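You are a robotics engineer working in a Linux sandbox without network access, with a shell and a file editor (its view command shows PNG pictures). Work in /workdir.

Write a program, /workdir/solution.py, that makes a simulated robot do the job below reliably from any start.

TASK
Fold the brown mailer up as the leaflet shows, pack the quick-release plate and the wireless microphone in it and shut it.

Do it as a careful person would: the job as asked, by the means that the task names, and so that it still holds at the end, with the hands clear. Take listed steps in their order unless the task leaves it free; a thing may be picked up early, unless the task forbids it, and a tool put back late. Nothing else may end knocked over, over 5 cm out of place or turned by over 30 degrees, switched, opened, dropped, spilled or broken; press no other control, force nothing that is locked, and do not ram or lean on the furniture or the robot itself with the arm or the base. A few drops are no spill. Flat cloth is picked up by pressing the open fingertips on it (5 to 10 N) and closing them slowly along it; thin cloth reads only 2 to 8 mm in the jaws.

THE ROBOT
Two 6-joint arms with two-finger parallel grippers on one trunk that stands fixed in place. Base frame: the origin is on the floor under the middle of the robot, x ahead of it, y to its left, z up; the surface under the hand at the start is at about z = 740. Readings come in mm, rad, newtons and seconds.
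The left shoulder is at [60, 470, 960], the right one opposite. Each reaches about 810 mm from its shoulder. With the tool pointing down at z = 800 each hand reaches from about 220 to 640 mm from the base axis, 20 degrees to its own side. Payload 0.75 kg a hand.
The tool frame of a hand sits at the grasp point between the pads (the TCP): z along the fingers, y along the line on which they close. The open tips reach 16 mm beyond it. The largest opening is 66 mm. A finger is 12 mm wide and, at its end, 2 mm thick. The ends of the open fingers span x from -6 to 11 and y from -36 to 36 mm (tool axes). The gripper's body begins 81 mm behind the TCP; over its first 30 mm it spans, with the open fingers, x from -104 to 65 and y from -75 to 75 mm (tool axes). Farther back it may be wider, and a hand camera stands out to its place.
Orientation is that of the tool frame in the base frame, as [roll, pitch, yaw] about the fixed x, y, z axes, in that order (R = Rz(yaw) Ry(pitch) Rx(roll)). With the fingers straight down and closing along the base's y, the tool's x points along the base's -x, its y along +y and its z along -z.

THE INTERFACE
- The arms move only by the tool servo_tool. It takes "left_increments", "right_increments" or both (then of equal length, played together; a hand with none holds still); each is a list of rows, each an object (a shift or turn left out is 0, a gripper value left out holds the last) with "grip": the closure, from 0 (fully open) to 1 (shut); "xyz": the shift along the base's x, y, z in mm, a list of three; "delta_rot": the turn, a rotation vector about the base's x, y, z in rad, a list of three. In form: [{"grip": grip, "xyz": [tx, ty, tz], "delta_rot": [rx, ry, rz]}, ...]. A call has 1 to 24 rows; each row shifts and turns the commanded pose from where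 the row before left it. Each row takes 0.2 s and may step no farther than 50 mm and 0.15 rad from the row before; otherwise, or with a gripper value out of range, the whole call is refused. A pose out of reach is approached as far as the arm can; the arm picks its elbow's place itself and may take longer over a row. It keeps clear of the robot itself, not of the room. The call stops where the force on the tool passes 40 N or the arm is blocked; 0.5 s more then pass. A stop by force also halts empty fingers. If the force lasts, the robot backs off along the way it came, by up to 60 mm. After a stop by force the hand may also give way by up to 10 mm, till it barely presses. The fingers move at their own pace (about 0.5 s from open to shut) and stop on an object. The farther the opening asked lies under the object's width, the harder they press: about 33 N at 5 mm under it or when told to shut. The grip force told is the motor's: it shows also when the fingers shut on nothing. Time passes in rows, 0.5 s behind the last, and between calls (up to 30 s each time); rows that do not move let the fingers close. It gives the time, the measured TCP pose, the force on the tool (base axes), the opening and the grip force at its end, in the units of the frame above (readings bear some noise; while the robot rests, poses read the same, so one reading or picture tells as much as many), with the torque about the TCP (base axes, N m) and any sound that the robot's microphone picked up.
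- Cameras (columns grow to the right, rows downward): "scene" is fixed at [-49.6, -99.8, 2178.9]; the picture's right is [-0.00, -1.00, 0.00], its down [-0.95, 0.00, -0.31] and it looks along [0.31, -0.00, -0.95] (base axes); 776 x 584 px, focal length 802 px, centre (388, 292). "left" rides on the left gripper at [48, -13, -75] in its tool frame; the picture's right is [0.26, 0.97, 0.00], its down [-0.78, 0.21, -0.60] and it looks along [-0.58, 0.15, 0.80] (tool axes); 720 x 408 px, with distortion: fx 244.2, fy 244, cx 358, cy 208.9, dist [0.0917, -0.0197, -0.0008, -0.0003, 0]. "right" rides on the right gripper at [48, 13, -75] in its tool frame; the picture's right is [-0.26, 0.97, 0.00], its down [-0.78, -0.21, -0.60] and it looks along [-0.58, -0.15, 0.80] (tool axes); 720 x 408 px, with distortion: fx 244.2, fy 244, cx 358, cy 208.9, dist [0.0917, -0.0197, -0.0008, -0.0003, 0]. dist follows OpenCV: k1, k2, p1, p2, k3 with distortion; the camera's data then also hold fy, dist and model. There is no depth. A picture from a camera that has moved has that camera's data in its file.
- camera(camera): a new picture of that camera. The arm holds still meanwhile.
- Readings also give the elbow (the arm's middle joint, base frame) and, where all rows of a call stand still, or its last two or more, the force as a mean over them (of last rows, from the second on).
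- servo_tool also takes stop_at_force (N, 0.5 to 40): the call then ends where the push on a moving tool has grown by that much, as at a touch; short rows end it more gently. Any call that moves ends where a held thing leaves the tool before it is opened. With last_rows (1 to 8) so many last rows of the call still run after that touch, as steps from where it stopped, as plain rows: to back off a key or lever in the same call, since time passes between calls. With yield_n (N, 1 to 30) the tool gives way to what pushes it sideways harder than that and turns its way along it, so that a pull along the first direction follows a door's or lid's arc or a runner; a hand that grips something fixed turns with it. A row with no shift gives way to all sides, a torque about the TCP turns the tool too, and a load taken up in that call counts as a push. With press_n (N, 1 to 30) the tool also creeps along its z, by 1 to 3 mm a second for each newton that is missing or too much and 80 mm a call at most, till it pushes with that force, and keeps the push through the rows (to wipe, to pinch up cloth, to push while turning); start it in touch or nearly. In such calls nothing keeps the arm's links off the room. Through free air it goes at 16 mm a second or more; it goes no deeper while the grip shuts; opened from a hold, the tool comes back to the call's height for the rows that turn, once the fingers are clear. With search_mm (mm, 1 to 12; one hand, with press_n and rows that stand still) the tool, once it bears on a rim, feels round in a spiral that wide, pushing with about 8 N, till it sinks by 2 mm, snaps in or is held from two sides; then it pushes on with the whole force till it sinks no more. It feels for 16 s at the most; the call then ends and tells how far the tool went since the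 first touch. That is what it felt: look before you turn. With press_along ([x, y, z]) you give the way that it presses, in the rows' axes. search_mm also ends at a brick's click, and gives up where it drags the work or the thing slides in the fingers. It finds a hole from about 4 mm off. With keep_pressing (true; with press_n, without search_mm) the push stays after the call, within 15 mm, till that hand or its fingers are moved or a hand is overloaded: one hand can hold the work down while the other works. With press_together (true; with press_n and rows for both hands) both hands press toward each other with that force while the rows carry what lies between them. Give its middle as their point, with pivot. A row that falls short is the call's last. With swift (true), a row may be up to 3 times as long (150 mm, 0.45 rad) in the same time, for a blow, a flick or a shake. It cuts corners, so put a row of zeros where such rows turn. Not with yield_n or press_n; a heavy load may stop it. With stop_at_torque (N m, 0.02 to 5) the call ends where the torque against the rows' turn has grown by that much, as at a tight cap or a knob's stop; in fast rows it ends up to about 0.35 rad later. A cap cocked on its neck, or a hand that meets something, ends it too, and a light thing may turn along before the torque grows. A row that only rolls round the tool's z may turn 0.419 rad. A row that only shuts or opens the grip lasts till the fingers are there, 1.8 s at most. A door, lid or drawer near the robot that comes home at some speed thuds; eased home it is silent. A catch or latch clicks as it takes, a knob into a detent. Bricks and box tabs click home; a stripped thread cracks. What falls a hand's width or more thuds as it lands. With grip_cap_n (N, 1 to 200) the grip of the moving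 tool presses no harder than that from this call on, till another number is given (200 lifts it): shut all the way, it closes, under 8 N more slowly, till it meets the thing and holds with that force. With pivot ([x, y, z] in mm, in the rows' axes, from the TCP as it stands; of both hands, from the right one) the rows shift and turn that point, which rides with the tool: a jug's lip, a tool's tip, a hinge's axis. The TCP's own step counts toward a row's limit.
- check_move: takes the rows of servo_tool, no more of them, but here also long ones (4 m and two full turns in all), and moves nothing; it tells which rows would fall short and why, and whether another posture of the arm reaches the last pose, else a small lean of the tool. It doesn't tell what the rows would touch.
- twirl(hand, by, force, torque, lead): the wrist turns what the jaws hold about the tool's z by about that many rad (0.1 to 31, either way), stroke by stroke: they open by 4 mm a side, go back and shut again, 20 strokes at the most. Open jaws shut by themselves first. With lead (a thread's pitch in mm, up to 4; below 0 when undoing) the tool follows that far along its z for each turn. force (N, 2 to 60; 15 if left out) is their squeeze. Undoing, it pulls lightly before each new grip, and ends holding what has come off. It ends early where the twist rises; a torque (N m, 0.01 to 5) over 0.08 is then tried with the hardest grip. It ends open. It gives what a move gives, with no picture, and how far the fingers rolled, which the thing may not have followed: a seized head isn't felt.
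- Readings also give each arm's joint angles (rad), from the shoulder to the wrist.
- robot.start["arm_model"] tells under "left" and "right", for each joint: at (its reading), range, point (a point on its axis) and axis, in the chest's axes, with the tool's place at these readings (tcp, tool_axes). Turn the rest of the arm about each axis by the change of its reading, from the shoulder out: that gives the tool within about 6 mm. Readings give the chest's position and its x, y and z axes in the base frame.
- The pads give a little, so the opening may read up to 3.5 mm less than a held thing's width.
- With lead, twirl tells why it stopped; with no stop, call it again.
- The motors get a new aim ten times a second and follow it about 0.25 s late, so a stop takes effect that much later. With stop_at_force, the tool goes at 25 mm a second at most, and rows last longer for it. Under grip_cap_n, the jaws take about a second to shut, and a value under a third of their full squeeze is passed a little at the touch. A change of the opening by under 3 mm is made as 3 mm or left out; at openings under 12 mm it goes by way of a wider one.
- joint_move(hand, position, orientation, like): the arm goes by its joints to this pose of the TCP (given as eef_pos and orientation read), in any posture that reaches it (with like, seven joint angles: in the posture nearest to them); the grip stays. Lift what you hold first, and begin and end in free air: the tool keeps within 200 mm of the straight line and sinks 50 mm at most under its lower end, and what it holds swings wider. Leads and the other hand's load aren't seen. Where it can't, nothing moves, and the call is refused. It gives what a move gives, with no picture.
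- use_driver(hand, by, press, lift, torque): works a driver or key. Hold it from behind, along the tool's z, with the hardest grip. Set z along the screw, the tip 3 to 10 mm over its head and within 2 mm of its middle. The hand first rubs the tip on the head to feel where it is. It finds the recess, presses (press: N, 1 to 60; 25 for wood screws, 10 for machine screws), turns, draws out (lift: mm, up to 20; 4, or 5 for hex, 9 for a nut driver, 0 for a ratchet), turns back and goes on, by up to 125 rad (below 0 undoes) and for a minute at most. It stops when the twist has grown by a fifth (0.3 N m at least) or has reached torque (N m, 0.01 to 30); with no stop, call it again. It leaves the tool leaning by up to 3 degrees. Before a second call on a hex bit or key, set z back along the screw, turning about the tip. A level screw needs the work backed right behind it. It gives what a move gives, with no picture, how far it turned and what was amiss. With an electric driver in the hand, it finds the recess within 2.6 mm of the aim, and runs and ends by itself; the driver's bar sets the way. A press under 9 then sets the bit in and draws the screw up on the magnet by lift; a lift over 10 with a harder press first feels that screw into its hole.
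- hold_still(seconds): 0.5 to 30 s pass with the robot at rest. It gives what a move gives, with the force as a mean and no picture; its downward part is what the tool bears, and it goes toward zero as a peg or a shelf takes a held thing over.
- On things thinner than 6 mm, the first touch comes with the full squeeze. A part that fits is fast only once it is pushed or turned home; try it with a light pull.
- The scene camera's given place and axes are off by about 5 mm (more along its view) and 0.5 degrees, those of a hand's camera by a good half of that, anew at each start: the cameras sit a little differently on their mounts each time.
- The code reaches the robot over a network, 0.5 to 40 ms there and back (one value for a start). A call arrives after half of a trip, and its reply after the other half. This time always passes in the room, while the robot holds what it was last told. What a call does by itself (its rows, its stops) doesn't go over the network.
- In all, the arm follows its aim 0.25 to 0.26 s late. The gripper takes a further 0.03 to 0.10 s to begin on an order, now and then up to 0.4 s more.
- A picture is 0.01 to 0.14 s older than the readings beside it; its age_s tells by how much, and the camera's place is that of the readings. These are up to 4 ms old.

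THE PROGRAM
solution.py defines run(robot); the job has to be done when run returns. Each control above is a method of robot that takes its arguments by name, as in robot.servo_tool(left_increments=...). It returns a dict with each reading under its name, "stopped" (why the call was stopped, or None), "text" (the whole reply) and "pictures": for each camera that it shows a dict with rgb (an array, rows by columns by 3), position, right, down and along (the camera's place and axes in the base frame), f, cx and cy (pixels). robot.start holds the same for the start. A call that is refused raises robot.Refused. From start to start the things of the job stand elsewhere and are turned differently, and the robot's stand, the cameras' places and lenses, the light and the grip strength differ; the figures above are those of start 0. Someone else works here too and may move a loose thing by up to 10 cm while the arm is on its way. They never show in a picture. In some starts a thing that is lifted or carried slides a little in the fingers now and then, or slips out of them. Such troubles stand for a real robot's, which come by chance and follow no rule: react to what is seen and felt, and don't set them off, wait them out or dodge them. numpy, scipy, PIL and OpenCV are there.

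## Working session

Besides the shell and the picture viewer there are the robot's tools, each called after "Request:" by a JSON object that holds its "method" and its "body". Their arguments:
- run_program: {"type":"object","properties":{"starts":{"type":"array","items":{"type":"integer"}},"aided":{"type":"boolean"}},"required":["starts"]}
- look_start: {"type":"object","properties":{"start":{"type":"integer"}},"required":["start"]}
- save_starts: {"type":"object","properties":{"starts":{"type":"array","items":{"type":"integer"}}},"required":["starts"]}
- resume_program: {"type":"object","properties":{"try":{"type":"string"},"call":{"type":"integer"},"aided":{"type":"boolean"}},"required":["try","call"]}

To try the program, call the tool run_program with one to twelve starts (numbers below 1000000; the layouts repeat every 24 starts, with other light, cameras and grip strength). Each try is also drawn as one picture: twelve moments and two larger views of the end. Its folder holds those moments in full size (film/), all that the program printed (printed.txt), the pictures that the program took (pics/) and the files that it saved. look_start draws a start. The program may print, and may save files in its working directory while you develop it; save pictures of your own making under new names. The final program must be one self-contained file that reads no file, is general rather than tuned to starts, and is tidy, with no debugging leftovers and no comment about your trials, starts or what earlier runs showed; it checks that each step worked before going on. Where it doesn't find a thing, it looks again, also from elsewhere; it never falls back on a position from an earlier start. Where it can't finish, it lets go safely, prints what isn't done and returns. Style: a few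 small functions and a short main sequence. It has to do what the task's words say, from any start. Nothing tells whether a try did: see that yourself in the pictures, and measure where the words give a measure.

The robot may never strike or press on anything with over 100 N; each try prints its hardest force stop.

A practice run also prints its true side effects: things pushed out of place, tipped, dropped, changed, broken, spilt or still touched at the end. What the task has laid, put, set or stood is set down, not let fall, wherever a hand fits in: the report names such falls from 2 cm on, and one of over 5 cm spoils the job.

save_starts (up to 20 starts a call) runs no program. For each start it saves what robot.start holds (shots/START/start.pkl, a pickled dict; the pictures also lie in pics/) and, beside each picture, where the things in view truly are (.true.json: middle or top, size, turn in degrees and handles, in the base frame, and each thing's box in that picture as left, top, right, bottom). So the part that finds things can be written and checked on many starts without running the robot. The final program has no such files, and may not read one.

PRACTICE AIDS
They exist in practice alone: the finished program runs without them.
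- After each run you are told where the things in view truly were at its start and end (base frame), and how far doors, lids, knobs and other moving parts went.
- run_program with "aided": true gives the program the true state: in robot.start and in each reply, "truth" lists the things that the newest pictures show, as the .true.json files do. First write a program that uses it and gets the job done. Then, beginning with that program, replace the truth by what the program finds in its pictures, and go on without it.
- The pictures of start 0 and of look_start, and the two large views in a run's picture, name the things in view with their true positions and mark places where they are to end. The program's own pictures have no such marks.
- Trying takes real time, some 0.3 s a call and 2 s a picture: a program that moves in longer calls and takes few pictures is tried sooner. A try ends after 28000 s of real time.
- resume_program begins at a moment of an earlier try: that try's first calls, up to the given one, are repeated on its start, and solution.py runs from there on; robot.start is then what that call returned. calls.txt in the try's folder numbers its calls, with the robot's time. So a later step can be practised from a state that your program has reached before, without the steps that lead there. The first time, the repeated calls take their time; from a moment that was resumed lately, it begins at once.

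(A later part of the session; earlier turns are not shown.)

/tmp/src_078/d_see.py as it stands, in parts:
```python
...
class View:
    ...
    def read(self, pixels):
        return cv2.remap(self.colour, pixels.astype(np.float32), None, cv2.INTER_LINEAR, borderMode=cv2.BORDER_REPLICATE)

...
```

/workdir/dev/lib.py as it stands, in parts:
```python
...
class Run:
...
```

```bash
cd /workdir; sed -n 360,700p src/e_*.py; cat src/f_*.py
```

```text
    """Draws the tabs of the rolled wall into their slots, and presses on its top unless both have clicked."""
    def go(*aims, **pace):
        rig.move(box.paths(hand, *aims), **pace)
    for cap in (8, 14):
        close_side(rig, box, hand)
        go(on_rim(19, 0, 8), *(on_rim(z, 0, 12) for z in (18, 17, 14, 11)), cap=cap)
        go(*[on_rim(14, 0, 10, 0)] * 3, cap=200)
        if clicked(rig):
            break
    go(on_rim(14, lean=0), on_rim(14, 33, lean=0), on_rim(88, 33, lean=0), step=20, squeeze=8)
    if not clicked(rig):
        go(on_crest(88), on_crest(69), on_crest(68, 24), on_crest(68, 24), on_crest(69), on_crest(88), step=5)


def straddle(rig, box, hand):
    rig.enter(box.paths(hand, on_rim(110, 33, lean=0), on_rim(14, lean=0), on_crest(68)))
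    rig.move(box.paths(hand, on_rim(16, 33, lean=0)), step=16)


def seat_again(rig, box, hand):
    straddle(rig, box, hand)
    seat_tabs(rig, box, hand)
    rig.rest(hand)


def roll_first_side(rig, box, hand):
    """Rolls up a side while the other hand holds the floor, and then the ears across the box."""
    helper, fresh = other(hand), not box.folds[hand + " top"]
    if fresh:
        hold_floor(rig, box, helper, 15)
        raise_side(rig, box, hand)
        free_floor(rig, box, helper, 15)
    clamp_ears(rig, box, helper)
    (roll_over if fresh else roll_again)(rig, box, hand)
    seat_tabs(rig, box, hand)
    free_ears(rig, box, helper)
    rig.rest(hand)


def roll_second_side(rig, box, hand):
    """Rolls up a side while the other hand holds the box by the locked one."""
    helper, fresh = other(hand), not box.folds[hand + " top"]
    straddle(rig, box, helper)
    rig.pinch(box.paths(helper, on_rim(16, lean=0)))
    rig.move(box.paths(helper, on_rim(14, 0, 10, 0)))
    if fresh:
        raise_side(rig, box, hand)
        box.pose[1] += rig.offset(helper)[1]
    (roll_over if fresh else roll_again)(rig, box, hand)
    seat_tabs(rig, box, hand)
    rig.move(box.paths(helper, on_rim(14, lean=0), on_rim(14, 33, lean=0), on_rim(100, 33, lean=0)), step=20, squeeze=8)
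    rig.rest()


def lock_side(rig, box, hand):
    """Rolls up one side until it stands, and its tabs have clicked or go no farther however often they are pressed."""
    shapes = [{hand + " outer": outer, hand + " top": top, hand + " inner": inner}
              for outer, top, inner in ((90, 80, 100), (50, 42, 63), (45, 0, 40), (0, 0, 22))]
    shapes[0].update({"front": 89, "back": 88, hand + " front ear": 90, hand + " back ear": 90})
    roll = roll_second_side if box.folds[other(hand) + " top"] else roll_first_side
    rig.heard, stood = "", 0
    for _ in range(6):
        attempt(rig, seat_again if stood else roll, box, hand)
        stands = look(rig, box, {hand + " outer": 90}, shapes[:1] if clicked(rig) else shapes) < 15
        stood = stands * (stood + 1)
        if stood >= (1 if clicked(rig) else 3):
            return
    raise Snag("the side does not lock")


# ---------------------------------------------------------------- the items

def over(z, lean, gap, u=0):
    """A grasp across an item's width, with the hand's camera toward its v."""
    return Aim((u, -4, z), leaning(*lean) @ turn(Z, 180), gap)


def parking_spot(hand):
    return np.array([400, 430 * SIDE[hand], SIDE[hand] - np.pi / 2])


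def draw_near(rig, hand, item):
    """Presses the fingertips on an item and slides it toward the shoulder."""
    def at(v, z, press=0):
        return Aim((0, v, z), leaning(0, 42 + v / 4), 16, 0, -press * (Z - Y * v / 180))
    x, y = (item.pose - rig.arms[hand].points[1])[:2]
    paths = item.paths(hand, at(-80, 80), at(0, 40), at(0, 20), at(0, 20, 8), at(-90, 20, 8), at(-90, 24), at(-90, 80),
                       pose=(*item.pose[:2], np.arctan2(-x, y)))
    rig.enter(paths)
    rig.move(paths, step=8)
    rig.rest(hand)


def grasp_lean(rig, hand, item):
    """Turns the item's frame the way that suits the wrist and returns the least lean that brings it within reach."""
    easiest = SIDE[hand] * 1.83 - np.pi / 2
    item.pose[2] = easiest + wrap(item.pose[2] - easiest, np.pi)
    for lean in sorted(product(range(-15, 16, 3), range(-32, 41, 6)), key=lambda lean: 3 * abs(lean[0]) + abs(lean[1] - 4)):
        pose = item.paths(hand, over(5, lean, JAWS))[hand][0]
        if np.linalg.norm(pose.place - WRIST * pose.axes[:, 2] - rig.arms[hand].points[1]) < 580:
            return lean
    draw_near(rig, hand, item)
    raise Snag(item.name + " lay too far out to be grasped")


def peer(rig, hand, item, lean):
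    """Looks at an item from both sides and from close by, and leaves the open hand over it."""
    above, close, grasp = item.paths(hand, *(over(z, lean, JAWS) for z in (105, 60, 5)))[hand]
    aside = 45 * unit(np.cross(Z, grasp.place - rig.arms[hand].points[1]))
    spots = [above._replace(place=above.place + aside), above._replace(place=above.place - aside), close]
    rig.enter({hand: spots + [grasp]})
    views = []
    for spot in spots:
        rig.move({hand: [spot]}, step=30)
        views.append(View(rig, hand))
    fit(views, item, 8, 0.1)
    if agreement(views[-1], item) < 0.62:
        item.misses.append(item.pose.copy())
        raise Snag(item.name + " is not where it was")


def holds(rig, hand):
    return rig.reply[hand + "_finger_force"] > 4 and 41 < rig.width(hand) < 54


def carry(rig, hand, paths, step):
    rig.move(paths, step)
    if not holds(rig, hand):
        raise Snag("the item is not in the fingers")


def pick_up(rig, hand, item):
    """Takes an item and brings it, just off the table, to the parking spot. Returns the lean of the grasp."""
    roll, nod = grasp_lean(rig, hand, item)
    peer(rig, hand, item, (roll, nod))
    rig.move(item.paths(hand, over(45, (roll, nod), JAWS), over(5, (roll, nod), JAWS)), step=16)
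    if rig.offset(hand)[2] > 6:
        raise Snag("a finger has landed on " + item.name)
    carry(rig, hand, item.paths(hand, *(over(z, (roll, nod), 33) for z in (5, 5, 5, 19))), 12)
    for k in (0, 2, 1):
        item.pose[k] = parking_spot(hand)[k]
        carry(rig, hand, item.paths(hand, over(19, (0, nod), 33)), 20)
    return 0, nod


def set_down(rig, hand, item, lean):
    carry(rig, hand, item.paths(hand, *[over(5, lean, 33)] * 2, pose=parking_spot(hand)), 12)
    rig.move(item.paths(hand, *(over(z, lean, JAWS) for z in (5, 5, 70)), pose=parking_spot(hand)))
    rig.rest(hand)


def park(rig, box, hand, item):
    set_down(rig, hand, item, pick_up(rig, hand, item))


def pack(rig, box, hand, item):
    """Lays an item on the floor of the box, on the hand's side, and sees that it lies there."""
    def at(*stages, gap=33):
        return box.paths(hand, *(over(z, lean, gap, u) for u, z in stages))
    if np.linalg.norm((item.pose - parking_spot(hand))[:2]) > 60:
        park(rig, box, hand, item)
    lean = pick_up(rig, hand, item)
    try:
        carry(rig, hand, at((240, 19), (190, 95), (34, 95)), 30)
        carry(rig, hand, at((34, 30), (34, 8), (34, 8)), 12)
        if rig.offset(hand)[2] > 8:
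            raise Snag(item.name + " catches on the box")
    except Snag:
        if holds(rig, hand):
            carry(rig, hand, at((abs(rig.arms[hand].goal.place[1] - box.pose[1]), 95), (190, 95), (240, 19)), 30)
            set_down(rig, hand, item, lean)
        raise
    rig.move(at((34, 8), (34, 8), (34, 90), gap=rig.width(hand) + 6), step=20)
    rig.move(at((34, 100), (34, 100), gap=JAWS))
    view = View(rig, hand)
    rig.move(at((200, 130), gap=JAWS), step=25)
    rig.rest(hand)
    item.pose[:] = *placed(box.pose, (-34 * SIDE[hand], 0)), box.pose[2]
    fit([view], item, 5, 0.06)
    if agreement(view, item) < 0.5:
        raise Snag(item.name + " is not to be seen in the box")


def shift_item(rig, box, action, items, hand):
    """Parks or packs the hand's item, and looks for it anew whenever it gets away."""
    item = items[hand]
    for _ in range(5):
        if attempt(rig, action, box, hand, item):
            return
        locate(tour(rig, SURVEY), item, [items[other(hand)].pose, *item.misses[1:]])
        if action is pack:
            look(rig, box, {})
            if np.all(np.abs((item.pose - box.pose)[:2]) < (45, 75)):
                return
    raise Snag(item.name + " keeps getting away")


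# ---------------------------------------------------------------- the lid

def upward(angle):
    """The direction along a lid that leans this far forward from upright."""
    return cos(angle) * Z - sin(angle) * Y


def on_lid(box, u, along, forward=0):
    """A point on the lid, were it tipped forward by so much more, and the lid's lean from upright."""
    back = box.folds["back"]
    lean = back + box.folds["lid"] - 90 + forward
    return np.array([u, 61.5 + 63 * cos(back), 1.5 + 63 * sin(back)]) + along * upward(lean), lean


def bend_flaps(rig, box, hands, pinch, start, angle, rest):
    """Pinches flaps that stand at `start`, bends them to `angle` and lets them go at `rest`."""
    start *= start > 12
    bend = [pinch(a, 0, 4) for a in np.linspace(start, angle, 8)[1:]]
    rig.enter(box.paths(hands, backed(pinch(start, 30), 90), pinch(start), *bend))
    rig.move(box.paths(hands, pinch(start, 30)), step=16)
    rig.pinch(box.paths(hands, pinch(start)))
    rig.move(box.paths(hands, *bend))
    rig.move(box.paths(hands, *map(pinch, np.linspace(angle, rest + 5, 4)[1:]), pinch(rest, 24), backed(pinch(rest, 24), 70)))
    rig.rest(hands)


def fold_tuck(rig, box):
    """Pinches the tuck flap from the side and bends it forward past square."""
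    def pinch(angle, gap=0, press=0):
        hinge, lean = on_lid(box, 35, 119.8, press)
        along = upward(lean + angle)
        return Aim(hinge + 22 * along, tool_axes(-cos(62) * along - sin(62) * X, -upward(lean + angle + 90)), gap, 0, -press * Z)
    bend_flaps(rig, box, "right", pinch, box.folds["tuck"], 112, 54)


def fold_wings(rig, box):
    """Pinches the lid's wings and bends them forward."""
    def pinch(angle, gap=0, _=0):
        hinge, lean = on_lid(box, 87.2, 78)
        along, face = cos(angle) * X + sin(angle) * upward(lean + 90), cos(angle) * upward(lean + 90) - sin(angle) * X
        return Aim(hinge + 14 * along, tool_axes(-along, face), gap)
    hands = [hand for hand in HANDS if box.folds[hand + " wing"] < 33]
    bend_flaps(rig, box, hands, pinch, min(box.folds[hand + " wing"] for hand in HANDS), 88, 45)


def lower_lid(rig, box):
    """Straddles the lid's edges, pushes the wings in and leads them into the box, drawing the box nearer meanwhile."""
    def astride(lid, u, ahead, gap, slant, down=0, fore=0):
        front = upward(lid + 90)
        tip = np.array([87.2 + u, 62, 64.5]) + 85 * upward(lid) + ahead * front
        return Aim(tip, tool_axes(sin(slant) * front - cos(slant) * X, cos(slant) * front + sin(slant) * X), gap, 1, fore * front - down * upward(lid))

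    def go(*stages, **pace):
        rig.move(box.paths(HANDS, *(astride(*stage) for stage in stages)), **pace)
    rig.enter(box.paths(HANDS, astride(0, 110, 50, 38, 0), astride(0, -8, 29, 33, 12), astride(60, -7, 28, 33, 22)))
    go((0, 75, 14, 38, 5), (0, 36, 16, 38, 8), step=20)
    go((0, 24, 22, 38, 8), (0, 12, 28, 36, 10), (0, 0, 30, 35, 10), (0, -8, 29, 33, 12, 3), step=6, squeeze=4)
    go((10, -8, 29, 33, 14, 7, 3), (25, -8, 29, 33, 17, 6, 4), step=6)
    start = box.pose[0]
    for part, stage in ((0.3, (40, -8, 29, 33, 20, 2, 4)), (0.6, (50, -8, 29, 33, 20, 1, 4)), (1, (60, -7, 28, 33, 22, 0, 4))):
        box.pose[0] = blend(start, SHUTTING_X, part)
        go(stage, step=6)
    go((60, 5, 27, 33, 24, 0, 4), step=4)
    go((60, 30, 22, 33, 24), (50, 70, 10, 33, 24))
    rig.rest()
    box.pose[0] -= 10


def lead_tuck(rig, box):
    """With the left hand behind the box, leads the tuck flap in behind the front wall."""
    def stop(off, u=0, push=0):
        return Aim((u, 69 + off, 38 + u / 2), turn(Y, 52) @ tool_axes(-Z, X) @ turn(Y, -20), 36, 0, -push * Y)

    def on_tuck(lid, tuck, push=0, down=0, off=0, along=36):
        tip = np.array([0, 62, 64.5]) + 119.8 * upward(lid) + along * upward(lid + tuck) + (2 + off) * upward(lid + tuck - 90)
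        return Aim(tip, turn(X, 40) @ tool_axes(-Z, Y), 42, -1, push * upward(lid + tuck + 90) + down * upward(lid + tuck))

    def both(left, right):
        return {**box.paths("left", *left), **box.paths("right", *right)}
    lid, tuck = box.folds["lid"], box.folds["tuck"]
    rig.enter(both([stop(25, 130), stop(0)], [on_tuck(lid, tuck, off=50), on_tuck(lid, tuck), on_tuck(60, 112)]))
    rig.move(both([stop(15), stop(0)], [on_tuck(lid, tuck, off=20), on_tuck(lid, tuck, off=8)]), step=16)
    rig.move(both([stop(0, push=push) for push in (0, 0, 1, 2)],
                  [on_tuck(lid, tuck), on_tuck(44, 75, 2), on_tuck(50, 95, 4), on_tuck(56, 112, 5, 1)]), step=5)
    rig.move(both([stop(0, push=2)] * 3, [on_tuck(62, 112, 5, 3), on_tuck(69, 109, 5, 5, along=34), on_tuck(73, 105, 3, 6, along=30)]), step=4)
    rig.move(both([stop(0), stop(25)], [backed(on_tuck(73, 105, along=30), distance) for distance in (12, 60)]), step=8)
    rig.move(both([stop(25, 130)], [on_top(60, off=30)]), step=20)
    rig.rest("left")


def on_top(lid, press=0, off=0):
    return Aim(np.array([0, 62, 66 + off]) + 98 * upward(lid), turn(X, 30) @ tool_axes(-Z, Y), 0, 0, -press * Z)


def press_lid(rig, box):
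    """Leads the tuck flap in, unless it is in already, and presses the lid home."""
    if box.folds["lid"] < 65 or box.folds["tuck"] < 80:
        lead_tuck(rig, box)
    else:
        rig.enter(box.paths("right", on_top(60, off=30), on_top(90)))
    rig.move(box.paths("right", on_top(68), on_top(80, 10), on_top(90, 14), on_top(91, 18)), step=5)
    rig.move(box.paths("right", on_top(90), on_top(90, off=80)), step=10)
    rig.rest("right")


def shut_lid(rig, box):
    """Only the tuck flap inside the box keeps the lid level, so a level lid is a shut one."""
    for _ in range(3):
        attempt(rig, press_lid, box)
        if look(rig, box, {"lid": 91}, ({"tuck": 88}, {"lid": 35, "tuck": 53})) < 5:
            return
    raise Snag("the lid does not stay shut")


# ---------------------------------------------------------------- the job

def steps(items):
    """The job as rows of what is to be done, the function that does it and its further arguments."""
    return [("find the things", survey, items),
            *((f"set {items[hand].name} aside", shift_item, park, items, hand) for hand in HANDS),
            ("lay the blank straight", line_up),
            *((f"raise the {wall} wall", raise_wall, wall) for wall in ("back", "front")),
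            *((f"fold in the {hand} ears", fold, partial(fold_ears, hand=hand), {f"{hand} {wall} ear": 85 for wall in WALLS})
              for hand in ("right", "left")),
            ("lift the inner walls", fold, pry_inner_walls, both_sides("inner", 22)),
            *((f"roll up and lock the {hand} side", lock_side, hand) for hand in ("right", "left")),
            *((f"pack {items[hand].name}", shift_item, pack, items, hand) for hand in HANDS),
            ("fold the tuck flap", fold, fold_tuck, {"tuck": 53}),
            ("fold the lid's wings", fold, fold_wings, both_sides("wing", 42)),
            ("lead the wings into the box", fold, lower_lid, {"lid": 34, **both_sides("wing", 86)}),
            ("shut the lid", shut_lid)]


def run(robot):
    rig, (box, items) = Rig(robot), make_things()
    todo = steps(items)
    try:
        while todo:
            _, step, *arguments = todo[0]
            step(rig, box, *arguments)
            todo.pop(0)
    except (Snag, robot.Refused) as trouble:
        rig.withdraw()
        print(f"Stopped: {trouble}. Not done: {'; '.join(row[0] for row in todo)}.")
    else:
        print("The mailer is folded, packed and shut.")
```

```bash
cd /workdir; cat dev/hook.py dev/lib.py dev/tru.py mk.sh ed.py; ls runs/079_start165 | head -30; tail -60 runs/079_start165/log.txt | cut -c1-250
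```

```text
import pickle,copy,traceback,time
class Spy:
    def __init__(s,robot): s.robot=robot; s.n=0; s.start=robot.start; s.Refused=robot.Refused; s.T={}; s.pic=0; s.t=0
    def __getattr__(s,k):
        def g(**a):
            s.n+=1; r=getattr(s.robot,k)(**a); s.t=r.get('time',s.t)
            if k=='camera': s.T.update({t['name']:t for t in r.get('truth',[])}); s.pic+=1
            else: s.T={}if k=='servo_tool' else s.T
            if r.get('stopped') or r.get('heard'): log('   !',s.n,(r.get('stopped') or '')[:70],r.get('heard') or '')
            return r
        return g
LOG=open('log.txt','w'); REC=[]; TOUCH=[]; ST=dict(G=np.zeros(3),step='')
def log(*a): print(*a,file=LOG,flush=True)
def state(rig): return dict(errors={h:a.errors.copy() for h,a in rig.arms.items()},rise={h:a.rise for h,a in rig.arms.items()},post=rig.post.errors.copy(),certainty=rig.certainty)
_View=View
class View(_View):
    def __init__(s,rig,camera):
        super().__init__(rig,camera); s.rec=dict(camera=camera,q={h:a.q for h,a in rig.arms.items()},pic=rig.robot.pic)
def record(kind,views,thing,**k):
    REC.append(dict(kind=kind,step=ST['step'],views=[v.rec for v in views],name=thing.name,pose=thing.pose.copy(),folds=dict(thing.folds),T=dict(RIG.robot.T),G=ST['G'].copy(),**state(RIG),**k)); pickle.dump(REC,open('rec.pkl','wb'))
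_track=track
def track(views,box,*a,**k):
    record('track',views,box,args=copy.deepcopy(a)); r=_track(views,box,*a,**k); ST['sh']=ST.get('sh','')+' %.2f'%r; return r
_look=look
def look(rig,box,*a):
    try: return _look(rig,box,*a)
    finally: tell(box)
def tell(box):
    r=ST.pop('sh',''); T=RIG.robot.T; p=true_pose(T) if T else None
    if p is None: log('  look'+r,box.pose.round(2),fstr(box.folds)); return
    F=true_folds(T); g=gauged(ST['G'],p); b=T.get('brown mailer',{})
    log('  look'+r,'at (%.0f %.0f %.1f)'%(*p[:2],np.degrees(p[2])),'tilt%s'%b['tilt'] if b.get('tilt') else '','err',perr(box.pose,g),fstr(F,box.folds))
    if FALLBACK:
        if np.abs([*(box.pose-g)[:2],150*wrap((box.pose-g)[2])]).max()>(4 if ST.get('cal') else 10): box.pose[:]=g; log('   pose from truth')
        for n,v in F.items():
            if abs(box.folds[n]-v)>8: box.folds[n]=v
_calibrate=calibrate
def calibrate(rig,views,blank):
    record('cal',views,blank); t=time.process_time(); r=_calibrate(rig,views,blank); p=true_pose(rig.robot.T) if rig.robot.T else None
    if p is not None: ST['G']=gauge(blank.pose,p)
    ST['cal']=len(views)>15; log('  cal',len(r),'/',len(views),'gauge',perr(ST['G'],NONE),'%.0fs'%(time.process_time()-t)); return r
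def item_err(item):
    t=RIG.robot.T.get(item.name[4:].replace('micro','wireless micro'))
    return 'at %s err '%t['centre']+perr(item.pose,gauged(ST['G'],np.r_[t['centre'][:2],np.radians(t['yaw'])]),np.pi) if t else ''
_locate=locate
def locate(views,item,*a):
    record('locate',views,item,args=copy.deepcopy(a)); r=_locate(views,item,*a); log('  locate',item.name[4:9],item_err(item)); item_fallback(item); return r
def item_fallback(item):
    t=RIG.robot.T.get(item.name[4:].replace('micro','wireless micro'))
    if t and FALLBACK:
        p=gauged(ST['G'],np.r_[t['centre'][:2],np.radians(t['yaw'])])
        if np.linalg.norm((p-item.pose)[:2])>8: item.pose[:2]=p[:2]; item.pose[2]+=wrap(p[2]-item.pose[2],np.pi); log('   item from truth')
_fit=fit
def fit(views,thing,*a):
    if sys._getframe(1).f_code.co_name in('peer','pack'): record(sys._getframe(1).f_code.co_name,views,thing)
    return _fit(views,thing,*a)
_agreement=agreement
def agreement(view,item):
    r=_agreement(view,item); ST.setdefault('ag',[]).append('%.2f'%r); return r
def logged(f):
    def g(rig,*a):
        try: return f(rig,*a)
        finally:
            item=[x for x in a if isinstance(x,Thing)][-1]; ag=ST.pop('ag',[])
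            if ag: log('  '+f.__name__,*ag,item_err(item))
    g.__name__=f.__name__; return g
peer=logged(peer); pack=logged(pack)
_attempt=attempt
def attempt(rig,action,*a):
    def g(rig,*a):
        try: return action(rig,*a)
        except Snag as e: log('  SNAG',getattr(action,'__name__','')  ,str(e)[:90]); raise
    return _attempt(rig,g,*a)
_touch=Rig.touch
def touch(s,paths):
    b={h:s.arms[h].rise for h in paths}; _touch(s,paths); TOUCH.append((ST['step'],{h:(s.reading(h),paths[h][-1].place[2]) for h in paths})); pickle.dump(TOUCH,open('touch.pkl','wb')); log('   touch',*['%.1f(%+.1f)'%(s.arms[h].rise,s.arms[h].rise-b[h]) for h in paths])
Rig.touch=touch
def who(n):
    f=sys._getframe(n)
    return (f.f_back if f.f_code.co_name in('go','carry') else f).f_code.co_name
_move=Rig.move
def move(s,paths,*a,depth=1,**k):
    if depth==1 and 'split' in WATCH and who(2) in WATCH:
        for poses in zip(*paths.values()): move(s,{h:[p] for h,p in zip(paths,poses)},*a,depth=2,**k)
        return
    try: return _move(s,paths,*a,**k)
    finally:
        w=who(depth+1)
        if w not in('enter','rest','touch','peer'):
            extra=''
            if ST['step'] in WATCH or w in WATCH:
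                r=s.robot.camera(camera='scene'); T=s.robot.T; b=T.get('brown mailer',{}); extra=f"{b.get('centre')} {b.get('yaw')} {b.get('tilt') or ''} "+fstr(true_folds(T))
            log('    .',s.robot.n,w,*[f"{h[0]}{np.round(s.offset(h)).astype(int).tolist()}{'w%.1f'%s.width(h) if abs(s.width(h)-s.arms[h].goal.gap)>1 or w=='pinch' else ''}".replace(' ','') for h in paths],extra)
import sys
Rig.move=move
def run(robot):
    global RIG
    box,items=make_things(); spy=Spy(robot); first=0
    if CK:
        def gap(c):
            n=pickle.load(open('/workdir/runs/'+c,'rb'))['n']; L=[l.split() for l in open('/workdir/runs/'+c.split('/')[0]+'/log.txt') if l[0] in '#E']
            return min(abs(float(l[-1])-robot.start['time']) for l in L if int(l[-3])==n)
        ck=min(CK.split(','),key=gap); log('from',ck,gap(ck)); D=pickle.load(open('/workdir/runs/'+ck,'rb')); spy.start=D['start']; RIG=rig=Rig(spy); rig.reply=robot.start; spy.n=D['n']; ST.update(D['ST']); first=D['i']+1; rig.certainty=D['certainty']; rig.post.errors=D['post']
        for h,a in rig.arms.items(): a.__dict__.update(D['arms'][h]); a.goal=Pose(*a.goal)
        for t,(p,f) in zip([box,*items.values()],D['things']): t.pose[:]=p; t.folds.update(f)
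    else: RIG=rig=Rig(spy)
    start=dict(spy.start,pictures={c:dict(p,rgb=None) for c,p in spy.start['pictures'].items()}); pickle.dump(start,open('start.pkl','wb'))
    for i,(name,(_,step,*args)) in enumerate(zip('survey parkL parkR line back front earsR earsL inner lockR lockL packL packR tuck wings lower shut'.split(),steps(items))):
        if i<first: continue
        ST['step']=name; log('#',name,'call',spy.n,'t',spy.t)
        try: step(rig,box,*args)
        except Exception as e: log('FAIL',name,traceback.format_exc() if not isinstance(e,Snag) else e); print('FAIL',name,str(e)[:80]); rig.withdraw(); spy.camera(camera='scene'); log(fstr(true_folds(spy.T))); return
        pickle.dump(dict(start=start,n=spy.n,i=i,ST=ST,certainty=rig.certainty,post=rig.post.errors,arms={h:dict(a.__dict__,goal=tuple(a.goal)) for h,a in rig.arms.items()},things=[(t.pose,t.folds) for t in [box,*items.values()]]),open(name+'.pkl','wb'))
        if name in STOP.split(): break
    log('END call',spy.n,'t',spy.t)
import pickle,sys,time,glob,os
exec(''.join(open(f).read() for f in sorted(glob.glob('/workdir/src/[a-d]_*.py'))))
np.set_printoptions(suppress=True,precision=1,linewidth=170)
sys.path.insert(0,'/workdir/dev'); from flat import blankpose
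class Fake:
    def __init__(s,start): s.start=start
    def camera(s,camera): return dict(pictures={camera:s.next})
def views_of(rig,log):
    out=[]
    for L in log:
        rig.robot.next=L['picture']
        for h,q in L['q'].items(): rig.arms[h].q=q
        out.append(View(rig,L['camera'])); out[-1].name=L['camera']
    return out
def draw(view,things,scale=1):
    im=cv2.resize(view.picture['rgb'][...,::-1],None,fx=scale,fy=scale,interpolation=cv2.INTER_CUBIC)
    for t in things:
        e=view.edges(t,2)
        for p,s in zip(e.pixels,e.strength.max(1) if len(e.pixels) else []): cv2.circle(im,tuple(np.int32(((p+.5)*scale-.5)*16).tolist()),16,(0,200,0) if s>.08 else (0,0,255),-1,shift=4)
    return im
def sheet(ims,cols,path,size=None):
    size=size or ims[0].shape[1::-1]; ims=[cv2.resize(i,size,interpolation=cv2.INTER_AREA) for i in ims]; ims+=[ims[0]*0]*(-len(ims)%cols)
    cv2.imwrite(path,np.vstack([np.hstack(ims[i:i+cols]) for i in range(0,len(ims),cols)]))
def things():
    b,i=make_things(); return b,i['left'],i['right']
exec(open('/workdir/dev/tru.py').read()); import cam
class Run:
    def __init__(s,name):
        s.name=name; s.dir=d='/workdir/runs/'+name; s.rec=pickle.load(open(d+'/rec.pkl','rb')); s.start=pickle.load(open(d+'/start.pkl','rb')); s.files=[f for f in sorted(glob.glob(d+'/pics/*.png'),key=lambda f:int(f.split('/')[-1].split('_')[0])) if '/000_' not in f]
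    def load(s,r):
        """rig, views, thing (as before the fit), true pose in the gauge, true folds"""
        if isinstance(r,int): r=s.rec[r]
        rig=Rig(Fake(s.start)); rig.post.errors=r['post'].copy(); rig.certainty=r['certainty']
        for h,a in rig.arms.items(): a.errors=r['errors'][h].copy(); a.rise=r['rise'][h]
        V=views_of(rig,[dict(v,picture=cam.load(s.files[v['pic']-1])) for v in r['views']]); th=[t for t in things() if t.name==r['name']][0]; th.pose[:]=r['pose']; th.folds.update(r['folds']); T=r['T']
        if 'mailer' in th.name: p=true_pose(T)
        else: t=T.get(th.name[4:].replace('micro','wireless micro')); p=t and np.r_[t['centre'][:2],np.radians(t['yaw'])]
        return rig,V,th,None if p is None else gauged(r['G'],p),true_folds(T)
    def of(s,*kinds): return [r for r in s.rec if r['kind'] in kinds]
def crop(view,thing,size=60,scale=3,dots=True):
    im=draw(view,[thing] if dots else [],scale); c=np.int32(view.project(np.r_[thing.pose[:2],749][None])[0]*scale); s=size*scale
    return cv2.getRectSubPix(im,(2*s,2*s),(float(c[0]),float(c[1])))
TN={'front':'front wall','back':'back wall','lid':'lid','tuck':'tuck flap'}; SH={'front':'F','back':'B','lid':'L','tuck':'T'}
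for _h in HANDS:
    for _a,_b,_c in (('front ear','front ear','fe'),('back ear','back ear','be'),('wing','lid wing','w'),('outer','outer wall','o'),('top','wall top','t'),('inner','inner wall','i')): TN[f'{_h} {_a}']=f'{_h} {_b}'; SH[f'{_h} {_a}']=_h[0]+_c
def true_folds(T): return {n:T['brown mailer '+m]['now'] for n,m in TN.items() if 'brown mailer '+m in T}
def true_pose(T):
    piv={'back wall':(0,61.5),'front wall':(0,-61.5),'left outer wall':(-98.2,0),'right outer wall':(98.2,0)}; A=[];B=[]; F=true_folds(T)
    for k,v in piv.items():
        if 'brown mailer '+k in T: A.append(complex(*v)); B.append(complex(*T['brown mailer '+k]['pivot'][:2]))
    for h,s in SIDE.items():
        if abs(F.get(h+' outer',9))<1:
            for k,u in (('wall top',161.3),('inner wall',168)):
                if f'brown mailer {h} {k}' in T: A.append(-s*u); B.append(complex(*T[f'brown mailer {h} {k}']['pivot'][:2]))
    if 'brown mailer' in T: A.append(0); B.append(complex(*T['brown mailer']['centre'][:2]))
    if len(A)<2: return None
    A=np.array(A);B=np.array(B); r=np.sum((B-B.mean())*np.conj(A-A.mean())); r/=abs(r); c=B.mean()-r*A.mean()
    return np.array([c.real,c.imag,np.angle(r)])
def gauged(G,p): return np.r_[rotation(G[2]*Z)[:2,:2]@(p[:2]-[350,0])+[350,0]+G[:2],p[2]+G[2]]
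def gauge(est,p):
    a=wrap(est[2]-p[2]); return np.r_[est[:2]-gauged(np.r_[0,0,a],p)[:2],a]
def perr(a,b,per=2*np.pi): return '[%.1f %.1f %.1f]'%(*(a-b)[:2],np.degrees(wrap((a-b)[2],per)))
def fstr(F,est=None): return ' '.join(f"{SH[n]}{v:.0f}"+(f"({est[n]:.0f})" if est and abs(est[n]-v)>3.5 else '') for n,v in F.items() if abs(v)>.5 or est and abs(est[n])>3.5)
# usage: mk.sh STOP [CK] [WATCH steps]
(cat src/[a-f]_*.py dev/tru.py $VAR dev/hook.py; echo "FALLBACK=${FB:-True}; STOP='$1'; CK='$2'; WATCH='$3'.split()") > solution.py; python3 -c "import solution"
def sub(f,a,b):
    s=open(f).read(); assert s.count(a)==1,(f,a,s.count(a)); open(f,'w').write(s.replace(a,b))
def cut(f,a,b,new):
    s=open(f).read(); i=s.index(a); j=s.index(b,i) if b else len(s); open(f,'w').write(s[:i]+new+s[j:])
A,B,C,D,E,F,H=['/workdir/'+f for f in('src/a_base.py','src/b_arm.py','src/c_things.py','src/d_see.py','src/e_steps.py','src/f_main.py','dev/hook.py')]
back.pkl
calls.txt
earsL.pkl
earsR.pkl
film
film.png
front.pkl
inner.pkl
line.pkl
lockL.pkl
lockR.pkl
log.txt
packL.pkl
packR.pkl
parkL.pkl
parkR.pkl
pics
printed.txt
rec.pkl
solution.py
start.pkl
survey.pkl
touch.pkl
    . 520 pick_up r[0,-1,-1]w45.1 
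    . 521 pick_up r[-1,0,-1]w45.1 
    . 522 pack r[-1,0,-1]w45.1 
   ! 523 stopped in row 9 (right hand): the force on the tool passed its limit  
    . 523 pack r[0,0,0]w45.1 
    . 524 pack r[5,3,12]w45.1 
    . 525 set_down r[4,1,10]w45.1 
    . 526 set_down r[4,1,9] 
  SNAG pack stopped in row 9 (right hand): the force on the tool passed its limit at 40 N (the reading
  locate micro at [411.0, -428.0, 749.0] err [2.1 4.8 6.4]
  look 0.32 at (337 94 -125.4)  err [1.4 -0.3 179.9] F89 B91 L6(-3) lfe90 lw0(-4) lo90 lt81 li98 rfe90 rbe90 rw1 ro90 rt82 ri98
  peer 0.18 at [429.0, -399.0, 749.0] err [-16.8 -26.0 3.4]
  SNAG pack the microphone is not where it was
    . 574 withdraw r[0,1,0] 
  locate micro at [464.0, -343.0, 749.0] err [2.8 2.2 1.5]
  look 0.32 at (337 94 -125.4)  err [1.0 -1.0 180.0] F89 B91 L6(-0) T-0(-4) lfe90 lw0(-4) lo90 lt81 li98 rfe90 rbe90 rw1 ro90 rt82 ri98
  peer 0.86 at [464.0, -343.0, 749.0] err [0.9 0.7 0.1]
    . 622 pick_up r[-2,-1,0] 
    . 623 pick_up r[-3,-2,-2]w45.1 
    . 624 pick_up r[-1,0,-3]w45.1 
    . 625 pick_up r[-1,1,-2]w45.1 
    . 626 pick_up r[-1,-1,0]w45.1 
    . 627 set_down r[-1,-1,0]w45.1 
    . 628 set_down r[-1,-1,-1] 
  peer 0.86 at [407.0, -430.0, 749.0] err [0.5 1.0 -5.9]
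    . 638 pick_up r[-1,1,-1] 
    . 639 pick_up r[-1,1,-2]w45.1 
    . 640 pick_up r[0,1,-1]w45.1 
    . 641 pick_up r[0,1,-1]w45.1 
    . 642 pick_up r[0,1,-1]w45.1 
    . 644 pack r[-21,-50,18]w45.1 
    . 645 pack r[-13,-29,76]w45.1 
    . 646 pack r[-103,-187,113]w45.1 
    . 649 set_down r[0,0,0]w45.1 
  SNAG pack right hand out of reach, approached as far as the arm can
    . 650 withdraw r[0,0,0] 
    . 651 withdraw r[-33,-27,13] 
   ! 652  thud
    . 653 withdraw r[-36,-39,-2] 
  locate micro at [447.0, -435.0, 749.0] err [-177.6 643.5 -22.6]
  look 0.34 at (284 151 -125.8)  err [0.2 0.2 -0.1] F90 B91 L5(-2) T1(-7) lo90 lt81 li98 rfe90 rbe90 rw1(6) ro90 rt82 ri98(101)
# tuck call 692 t 1000.6
  SNAG fold_tuck right hand out of reach, approached as far as the arm can
    . 695 withdraw r[5,0,3] 
    . 697 withdraw r[4,-4,14] 
    . 699 withdraw r[1,0,4] 
  look 0.42 at (284 150 -126.1)  err [-0.2 -1.5 -0.3] F90 B91 L6 T1(7) lw0(8) lo90 lt81 li98 rfe90 rw1(9) ro90 rt82 ri98
  SNAG fold_tuck right hand out of reach, approached as far as the arm can
    . 714 withdraw r[0,0,0] 
    . 715 withdraw r[4,-4,14] 
    . 717 withdraw r[3,-2,17] 
  look 0.41 at (284 150 -126.1)  err [-0.5 -1.6 -0.3] F90 B91 L6 T1(11) lw0(7) lo90 lt81 li98 rfe90 rw1(8) ro90 rt82 ri98
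  SNAG fold_tuck right hand out of reach, approached as far as the arm can
    . 732 withdraw r[2,-6,3] 
    . 734 withdraw r[6,-1,11] 
    . 736 withdraw r[0,1,12] 
  look 0.43 at (284 150 -126.1)  err [-0.4 -1.9 -0.4] F90 B91 L6 T1(11) lw0(7) lo90 lt81 li98 rfe90 rw1(8) ro90 rt82 ri98
FAIL tuck the card does not stay folded
    . 749 withdraw r[2,-1,-1] 
F90 B91 L6 T1 lo90 lt81 li98 rfe90 ro90 rt82 ri98
```

```bash
cd /workdir; grep -n "# packL" runs/079_start165/log.txt; sed -n '/# packL/,/. 526/p' runs/079_start165/log.txt | cut -c1-250; cat runs/079_start165/printed.txt | head -30
```

```text
128:# packL call 416 t 665.1
# packL call 416 t 665.1
  peer 0.93 at [399.0, 430.0, 748.0] err [0.4 -1.8 -0.4]
    . 425 pick_up l[-2,-1,0] 
    . 426 pick_up l[-5,-1,-4]w49.3 
    . 427 pick_up l[-1,0,-1]w49.3 
    . 428 pick_up l[-1,-1,-1]w49.3 
    . 429 pick_up l[-1,0,-1]w49.3 
    . 430 pack l[1,2,-3]w49.3 
    . 431 pack l[-1,2,1]w49.3 
    . 432 pack l[1,-2,0] 
    . 433 pack l[1,-3,3] 
    . 435 pack l[-1,1,-3] 
  pack 0.93 
# packR call 436 t 692.3
  peer 0.90 at [411.0, -429.0, 749.0] err [3.1 -1.2 -0.2]
    . 445 pick_up r[-1,0,1] 
    . 446 pick_up r[-3,-1,-1]w45.1 
    . 447 pick_up r[-1,-1,-1]w45.1 
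    . 448 pick_up r[-1,-1,-1]w45.1 
    . 449 pick_up r[-1,-1,-1]w45.1 
   ! 450 stopped in row 16 (right hand): the held thing left the tool; the comm 
    . 452 pack r[-1,-2,-4] 
  SNAG pack the item is not in the fingers
    . 453 withdraw r[-1,0,-1] 
  locate micro at [412.0, -189.0, 749.0] err [2.5 0.2 0.7]
  look 0.53 at (407 -2 -90.0)  err [0.8 0.2 -0.1] F89 B90 L-1 lfe90 lbe90 lo90 lt81 li98 rfe90 rbe90 ro90 rt82 ri98
  peer 0.82 at [412.0, -189.0, 749.0] err [4.7 1.2 0.0]
    . 501 pick_up r[-5,2,0] 
    . 502 pick_up r[-7,0,-3]w45.1 
    . 503 pick_up r[-1,0,-2]w45.1 
    . 504 pick_up r[0,0,-1]w45.1 
    . 505 pick_up r[1,-1,-1]w45.1 
    . 506 set_down r[1,-2,3]w45.1 
    . 507 set_down r[0,-1,0] 
  peer 0.92 at [409.0, -432.0, 749.0] err [2.0 1.4 -0.7]
    . 517 pick_up r[-1,0,0] 
    . 518 pick_up r[-3,-1,-3]w45.1 
    . 519 pick_up r[0,-1,-1]w45.1 
    . 520 pick_up r[0,-1,-1]w45.1 
    . 521 pick_up r[-1,0,-1]w45.1 
    . 522 pack r[-1,0,-1]w45.1 
   ! 523 stopped in row 9 (right hand): the force on the tool passed its limit  
    . 523 pack r[0,0,0]w45.1 
    . 524 pack r[5,3,12]w45.1 
    . 525 set_down r[4,1,10]w45.1 
    . 526 set_down r[4,1,9] 
Backing off: the item is not in the fingers
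Backing off: stopped in row 9 (right hand): the force on the tool passed its limit at 40 N (the readings are from after the stop); the commanded pose is now the measured one
Backing off: the microphone is not where it was
Backing off: right hand out of reach, approached as far as the arm can
Backing off: right hand out of reach, approached as far as the arm can
Backing off: right hand out of reach, approached as far as the arm can
Backing off: right hand out of reach, approached as far as the arm can
FAIL tuck the card does not stay folded
```

View /workdir/runs/079_start165/film.png

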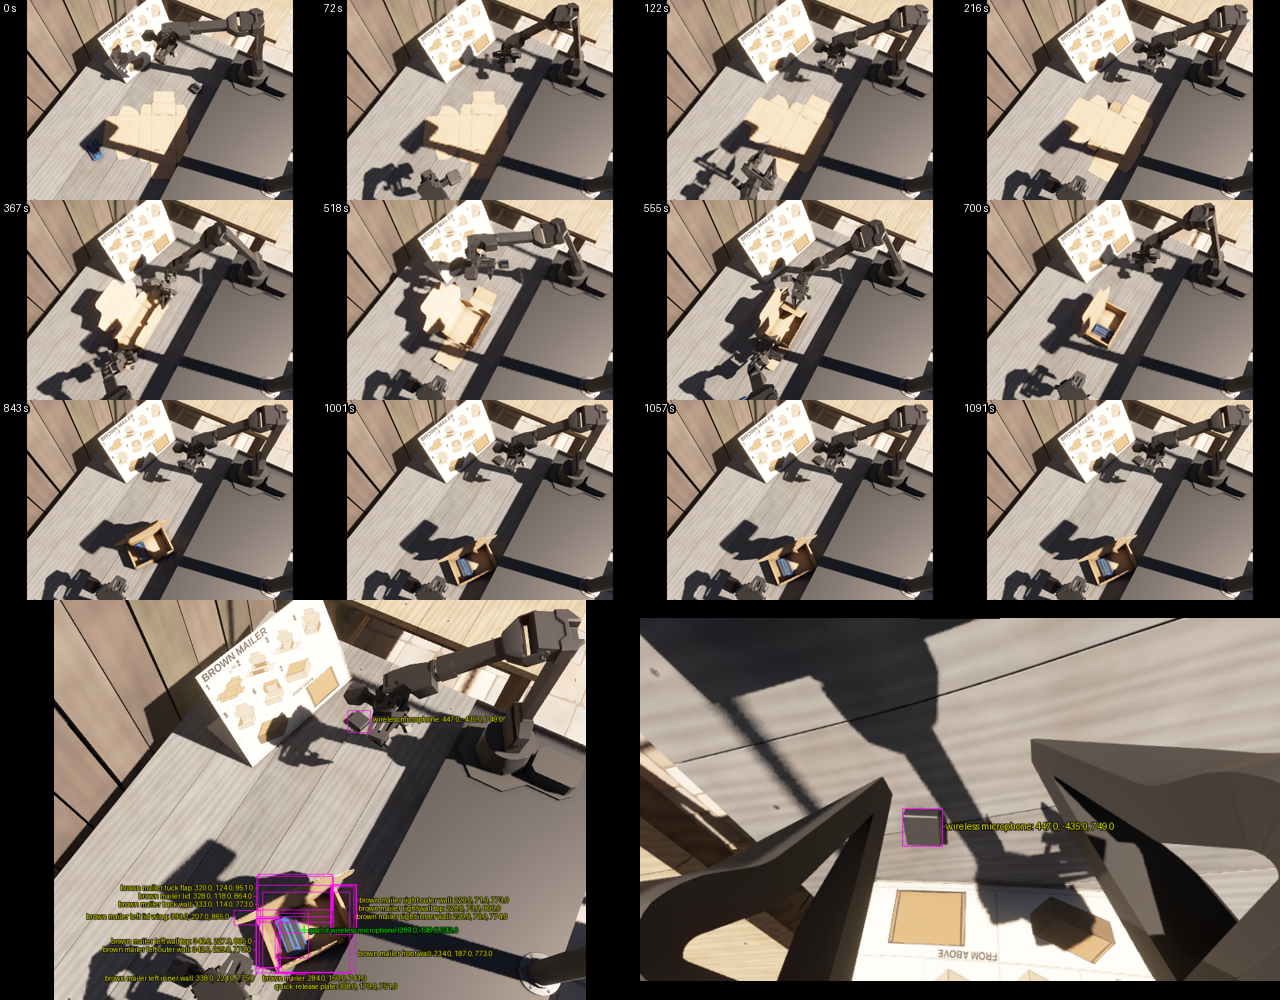

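```bash
cd /workdir; sed -n '490,535p' runs/079_start165/calls.txt | cut -c1-200; ls runs/079_start165/pics | sort -n | awk -F_ '$1>=195 && $1<=240' | grep png | tr '\n' ' '; ls runs/079_start165/film
```

```text
490 758.0 s servo_tool
491 758.7 s servo_tool
492 758.7 s camera
493 759.8 s servo_tool
494 759.8 s camera
495 760.9 s servo_tool
496 760.9 s camera
497 762.3 s servo_tool
498 764.0 s servo_tool
499 764.7 s servo_tool
500 769.5 s servo_tool
501 772.6 s servo_tool
502 773.7 s servo_tool
503 777.3 s servo_tool
504 778.6 s servo_tool
505 779.5 s joint_move
506 780.4 s servo_tool
507 781.1 s servo_tool
508 781.1 s camera
509 782.5 s servo_tool
510 782.5 s camera
511 783.6 s servo_tool
512 783.6 s camera
513 785.0 s servo_tool
514 786.7 s servo_tool
515 787.4 s servo_tool
516 788.2 s servo_tool
517 788.9 s servo_tool
518 793.5 s servo_tool
519 795.9 s servo_tool
520 798.8 s servo_tool
521 802.5 s servo_tool
522 804.9 s servo_tool
523 806.2 s servo_tool
524 807.8 s joint_move
525 807.8 s camera
526 809.4 s joint_move
527 809.4 s camera
528 810.7 s joint_move
529 810.7 s camera
530 812.4 s joint_move
531 812.4 s camera
532 813.9 s joint_move
533 813.9 s camera
534 815.4 s joint_move
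535 815.5 s camera
196_right.png 198_scene.png 212_left.png 214_left.png 218_right.png 220_right.png 222_scene.png 233_left.png 235_left.png 238_right.png 240_right.png 00_0s.png
01_72s.png
02_122s.png
03_216s.png
04_367s.png
05_518s.png
06_555s.png
07_700s.png
08_843s.png
09_1001s.png
10_1057s.png
11_1091s.png
```

```bash
cd /workdir; cat > t33.py <<'E'
exec(open('dev/lib.py').read())
R=Run('079_start165')
for i,r in enumerate(R.rec):
    if r['step'].startswith('pack'):
        T=r['T']; print(i,r['kind'],r['step'],[v['pic'] for v in r['views']], {k[:14]:(v.get('centre'),v.get('yaw')) for k,v in T.items() if k in('brown mailer','wireless microphone','quick-release plate')})
E
python3 t33.py
```

```text
19 peer packL [110, 111, 112] {'brown mailer': ([407.0, -3.0, 741.0], -90.0), 'quick-release ': ([399.0, 430.0, 748.0], -33.0), 'wireless micro': ([411.0, -429.0, 749.0], 33.0)}
20 pack packL [113] {}
21 peer packR [114, 115, 116] {'brown mailer': ([407.0, -2.0, 741.0], -90.0), 'quick-release ': ([408.0, 34.0, 751.0], -90.0), 'wireless micro': ([411.0, -429.0, 749.0], 33.0)}
22 locate packR [117, 118, 119, 120, 121, 122, 123, 124, 125, 126, 127, 128, 129] {'brown mailer': ([407.0, -2.0, 741.0], -90.0), 'quick-release ': ([408.0, 34.0, 751.0], -90.0), 'wireless micro': ([412.0, -189.0, 749.0], 96.0)}
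23 track packR [130, 131, 132, 133, 134] {'brown mailer': ([407.0, -2.0, 741.0], -90.0), 'quick-release ': ([408.0, 34.0, 751.0], -90.0), 'wireless micro': ([412.0, -189.0, 749.0], 96.0)}
24 peer packR [135, 136, 137] {'brown mailer': ([407.0, -2.0, 741.0], -90.0), 'quick-release ': ([408.0, 34.0, 751.0], -90.0), 'wireless micro': ([412.0, -189.0, 749.0], 96.0)}
25 peer packR [138, 139, 140] {'brown mailer': ([335.0, 28.0, 741.0], -128.0), 'quick-release ': ([358.0, 57.0, 751.0], -128.0), 'wireless micro': ([409.0, -432.0, 749.0], -147.0)}
26 locate packR [141, 142, 143, 144, 145, 146, 147, 148, 149, 150, 151, 152, 153] {'brown mailer': ([337.0, 94.0, 741.0], -125.0), 'quick-release ': ([359.0, 124.0, 751.0], -126.0), 'wireless micro': ([411.0, -428.0, 749.0], -147.0)}
27 track packR [154, 155, 156, 157, 158] {'brown mailer': ([337.0, 94.0, 741.0], -125.0), 'quick-release ': ([359.0, 124.0, 751.0], -126.0), 'wireless micro': ([411.0, -428.0, 749.0], -147.0)}
28 peer packR [159, 160, 161] {'brown mailer': ([337.0, 94.0, 741.0], -125.0), 'quick-release ': ([359.0, 124.0, 751.0], -126.0), 'wireless micro': ([429.0, -399.0, 749.0], -148.0)}
29 locate packR [162, 163, 164, 165, 166, 167, 168, 169, 170, 171, 172, 173, 174] {'brown mailer': ([337.0, 94.0, 741.0], -125.0), 'quick-release ': ([359.0, 124.0, 751.0], -126.0), 'wireless micro': ([464.0, -343.0, 749.0], -148.0)}
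30 track packR [175, 176, 177, 178, 179] {'brown mailer': ([337.0, 94.0, 741.0], -125.0), 'quick-release ': ([359.0, 124.0, 751.0], -126.0), 'wireless micro': ([464.0, -343.0, 749.0], -148.0)}
31 peer packR [180, 181, 182] {'brown mailer': ([337.0, 94.0, 741.0], -125.0), 'quick-release ': ([359.0, 124.0, 751.0], -126.0), 'wireless micro': ([464.0, -343.0, 749.0], -148.0)}
32 peer packR [183, 184, 185] {'brown mailer': ([337.0, 94.0, 741.0], -125.0), 'quick-release ': ([359.0, 124.0, 751.0], -126.0), 'wireless micro': ([407.0, -430.0, 749.0], -147.0)}
33 locate packR [186, 187, 188, 189, 190, 191, 192, 193, 194, 195, 196, 197, 198] {'brown mailer': ([283.0, 154.0, 741.0], -124.0), 'quick-release ': ([305.0, 184.0, 751.0], -125.0), 'wireless micro': ([447.0, -435.0, 749.0], 75.0)}
34 track packR [199, 200, 201, 202, 203] {'brown mailer': ([284.0, 151.0, 741.0], -126.0), 'quick-release ': ([307.0, 180.0, 751.0], -127.0), 'wireless micro': ([447.0, -435.0, 749.0], 75.0)}
```

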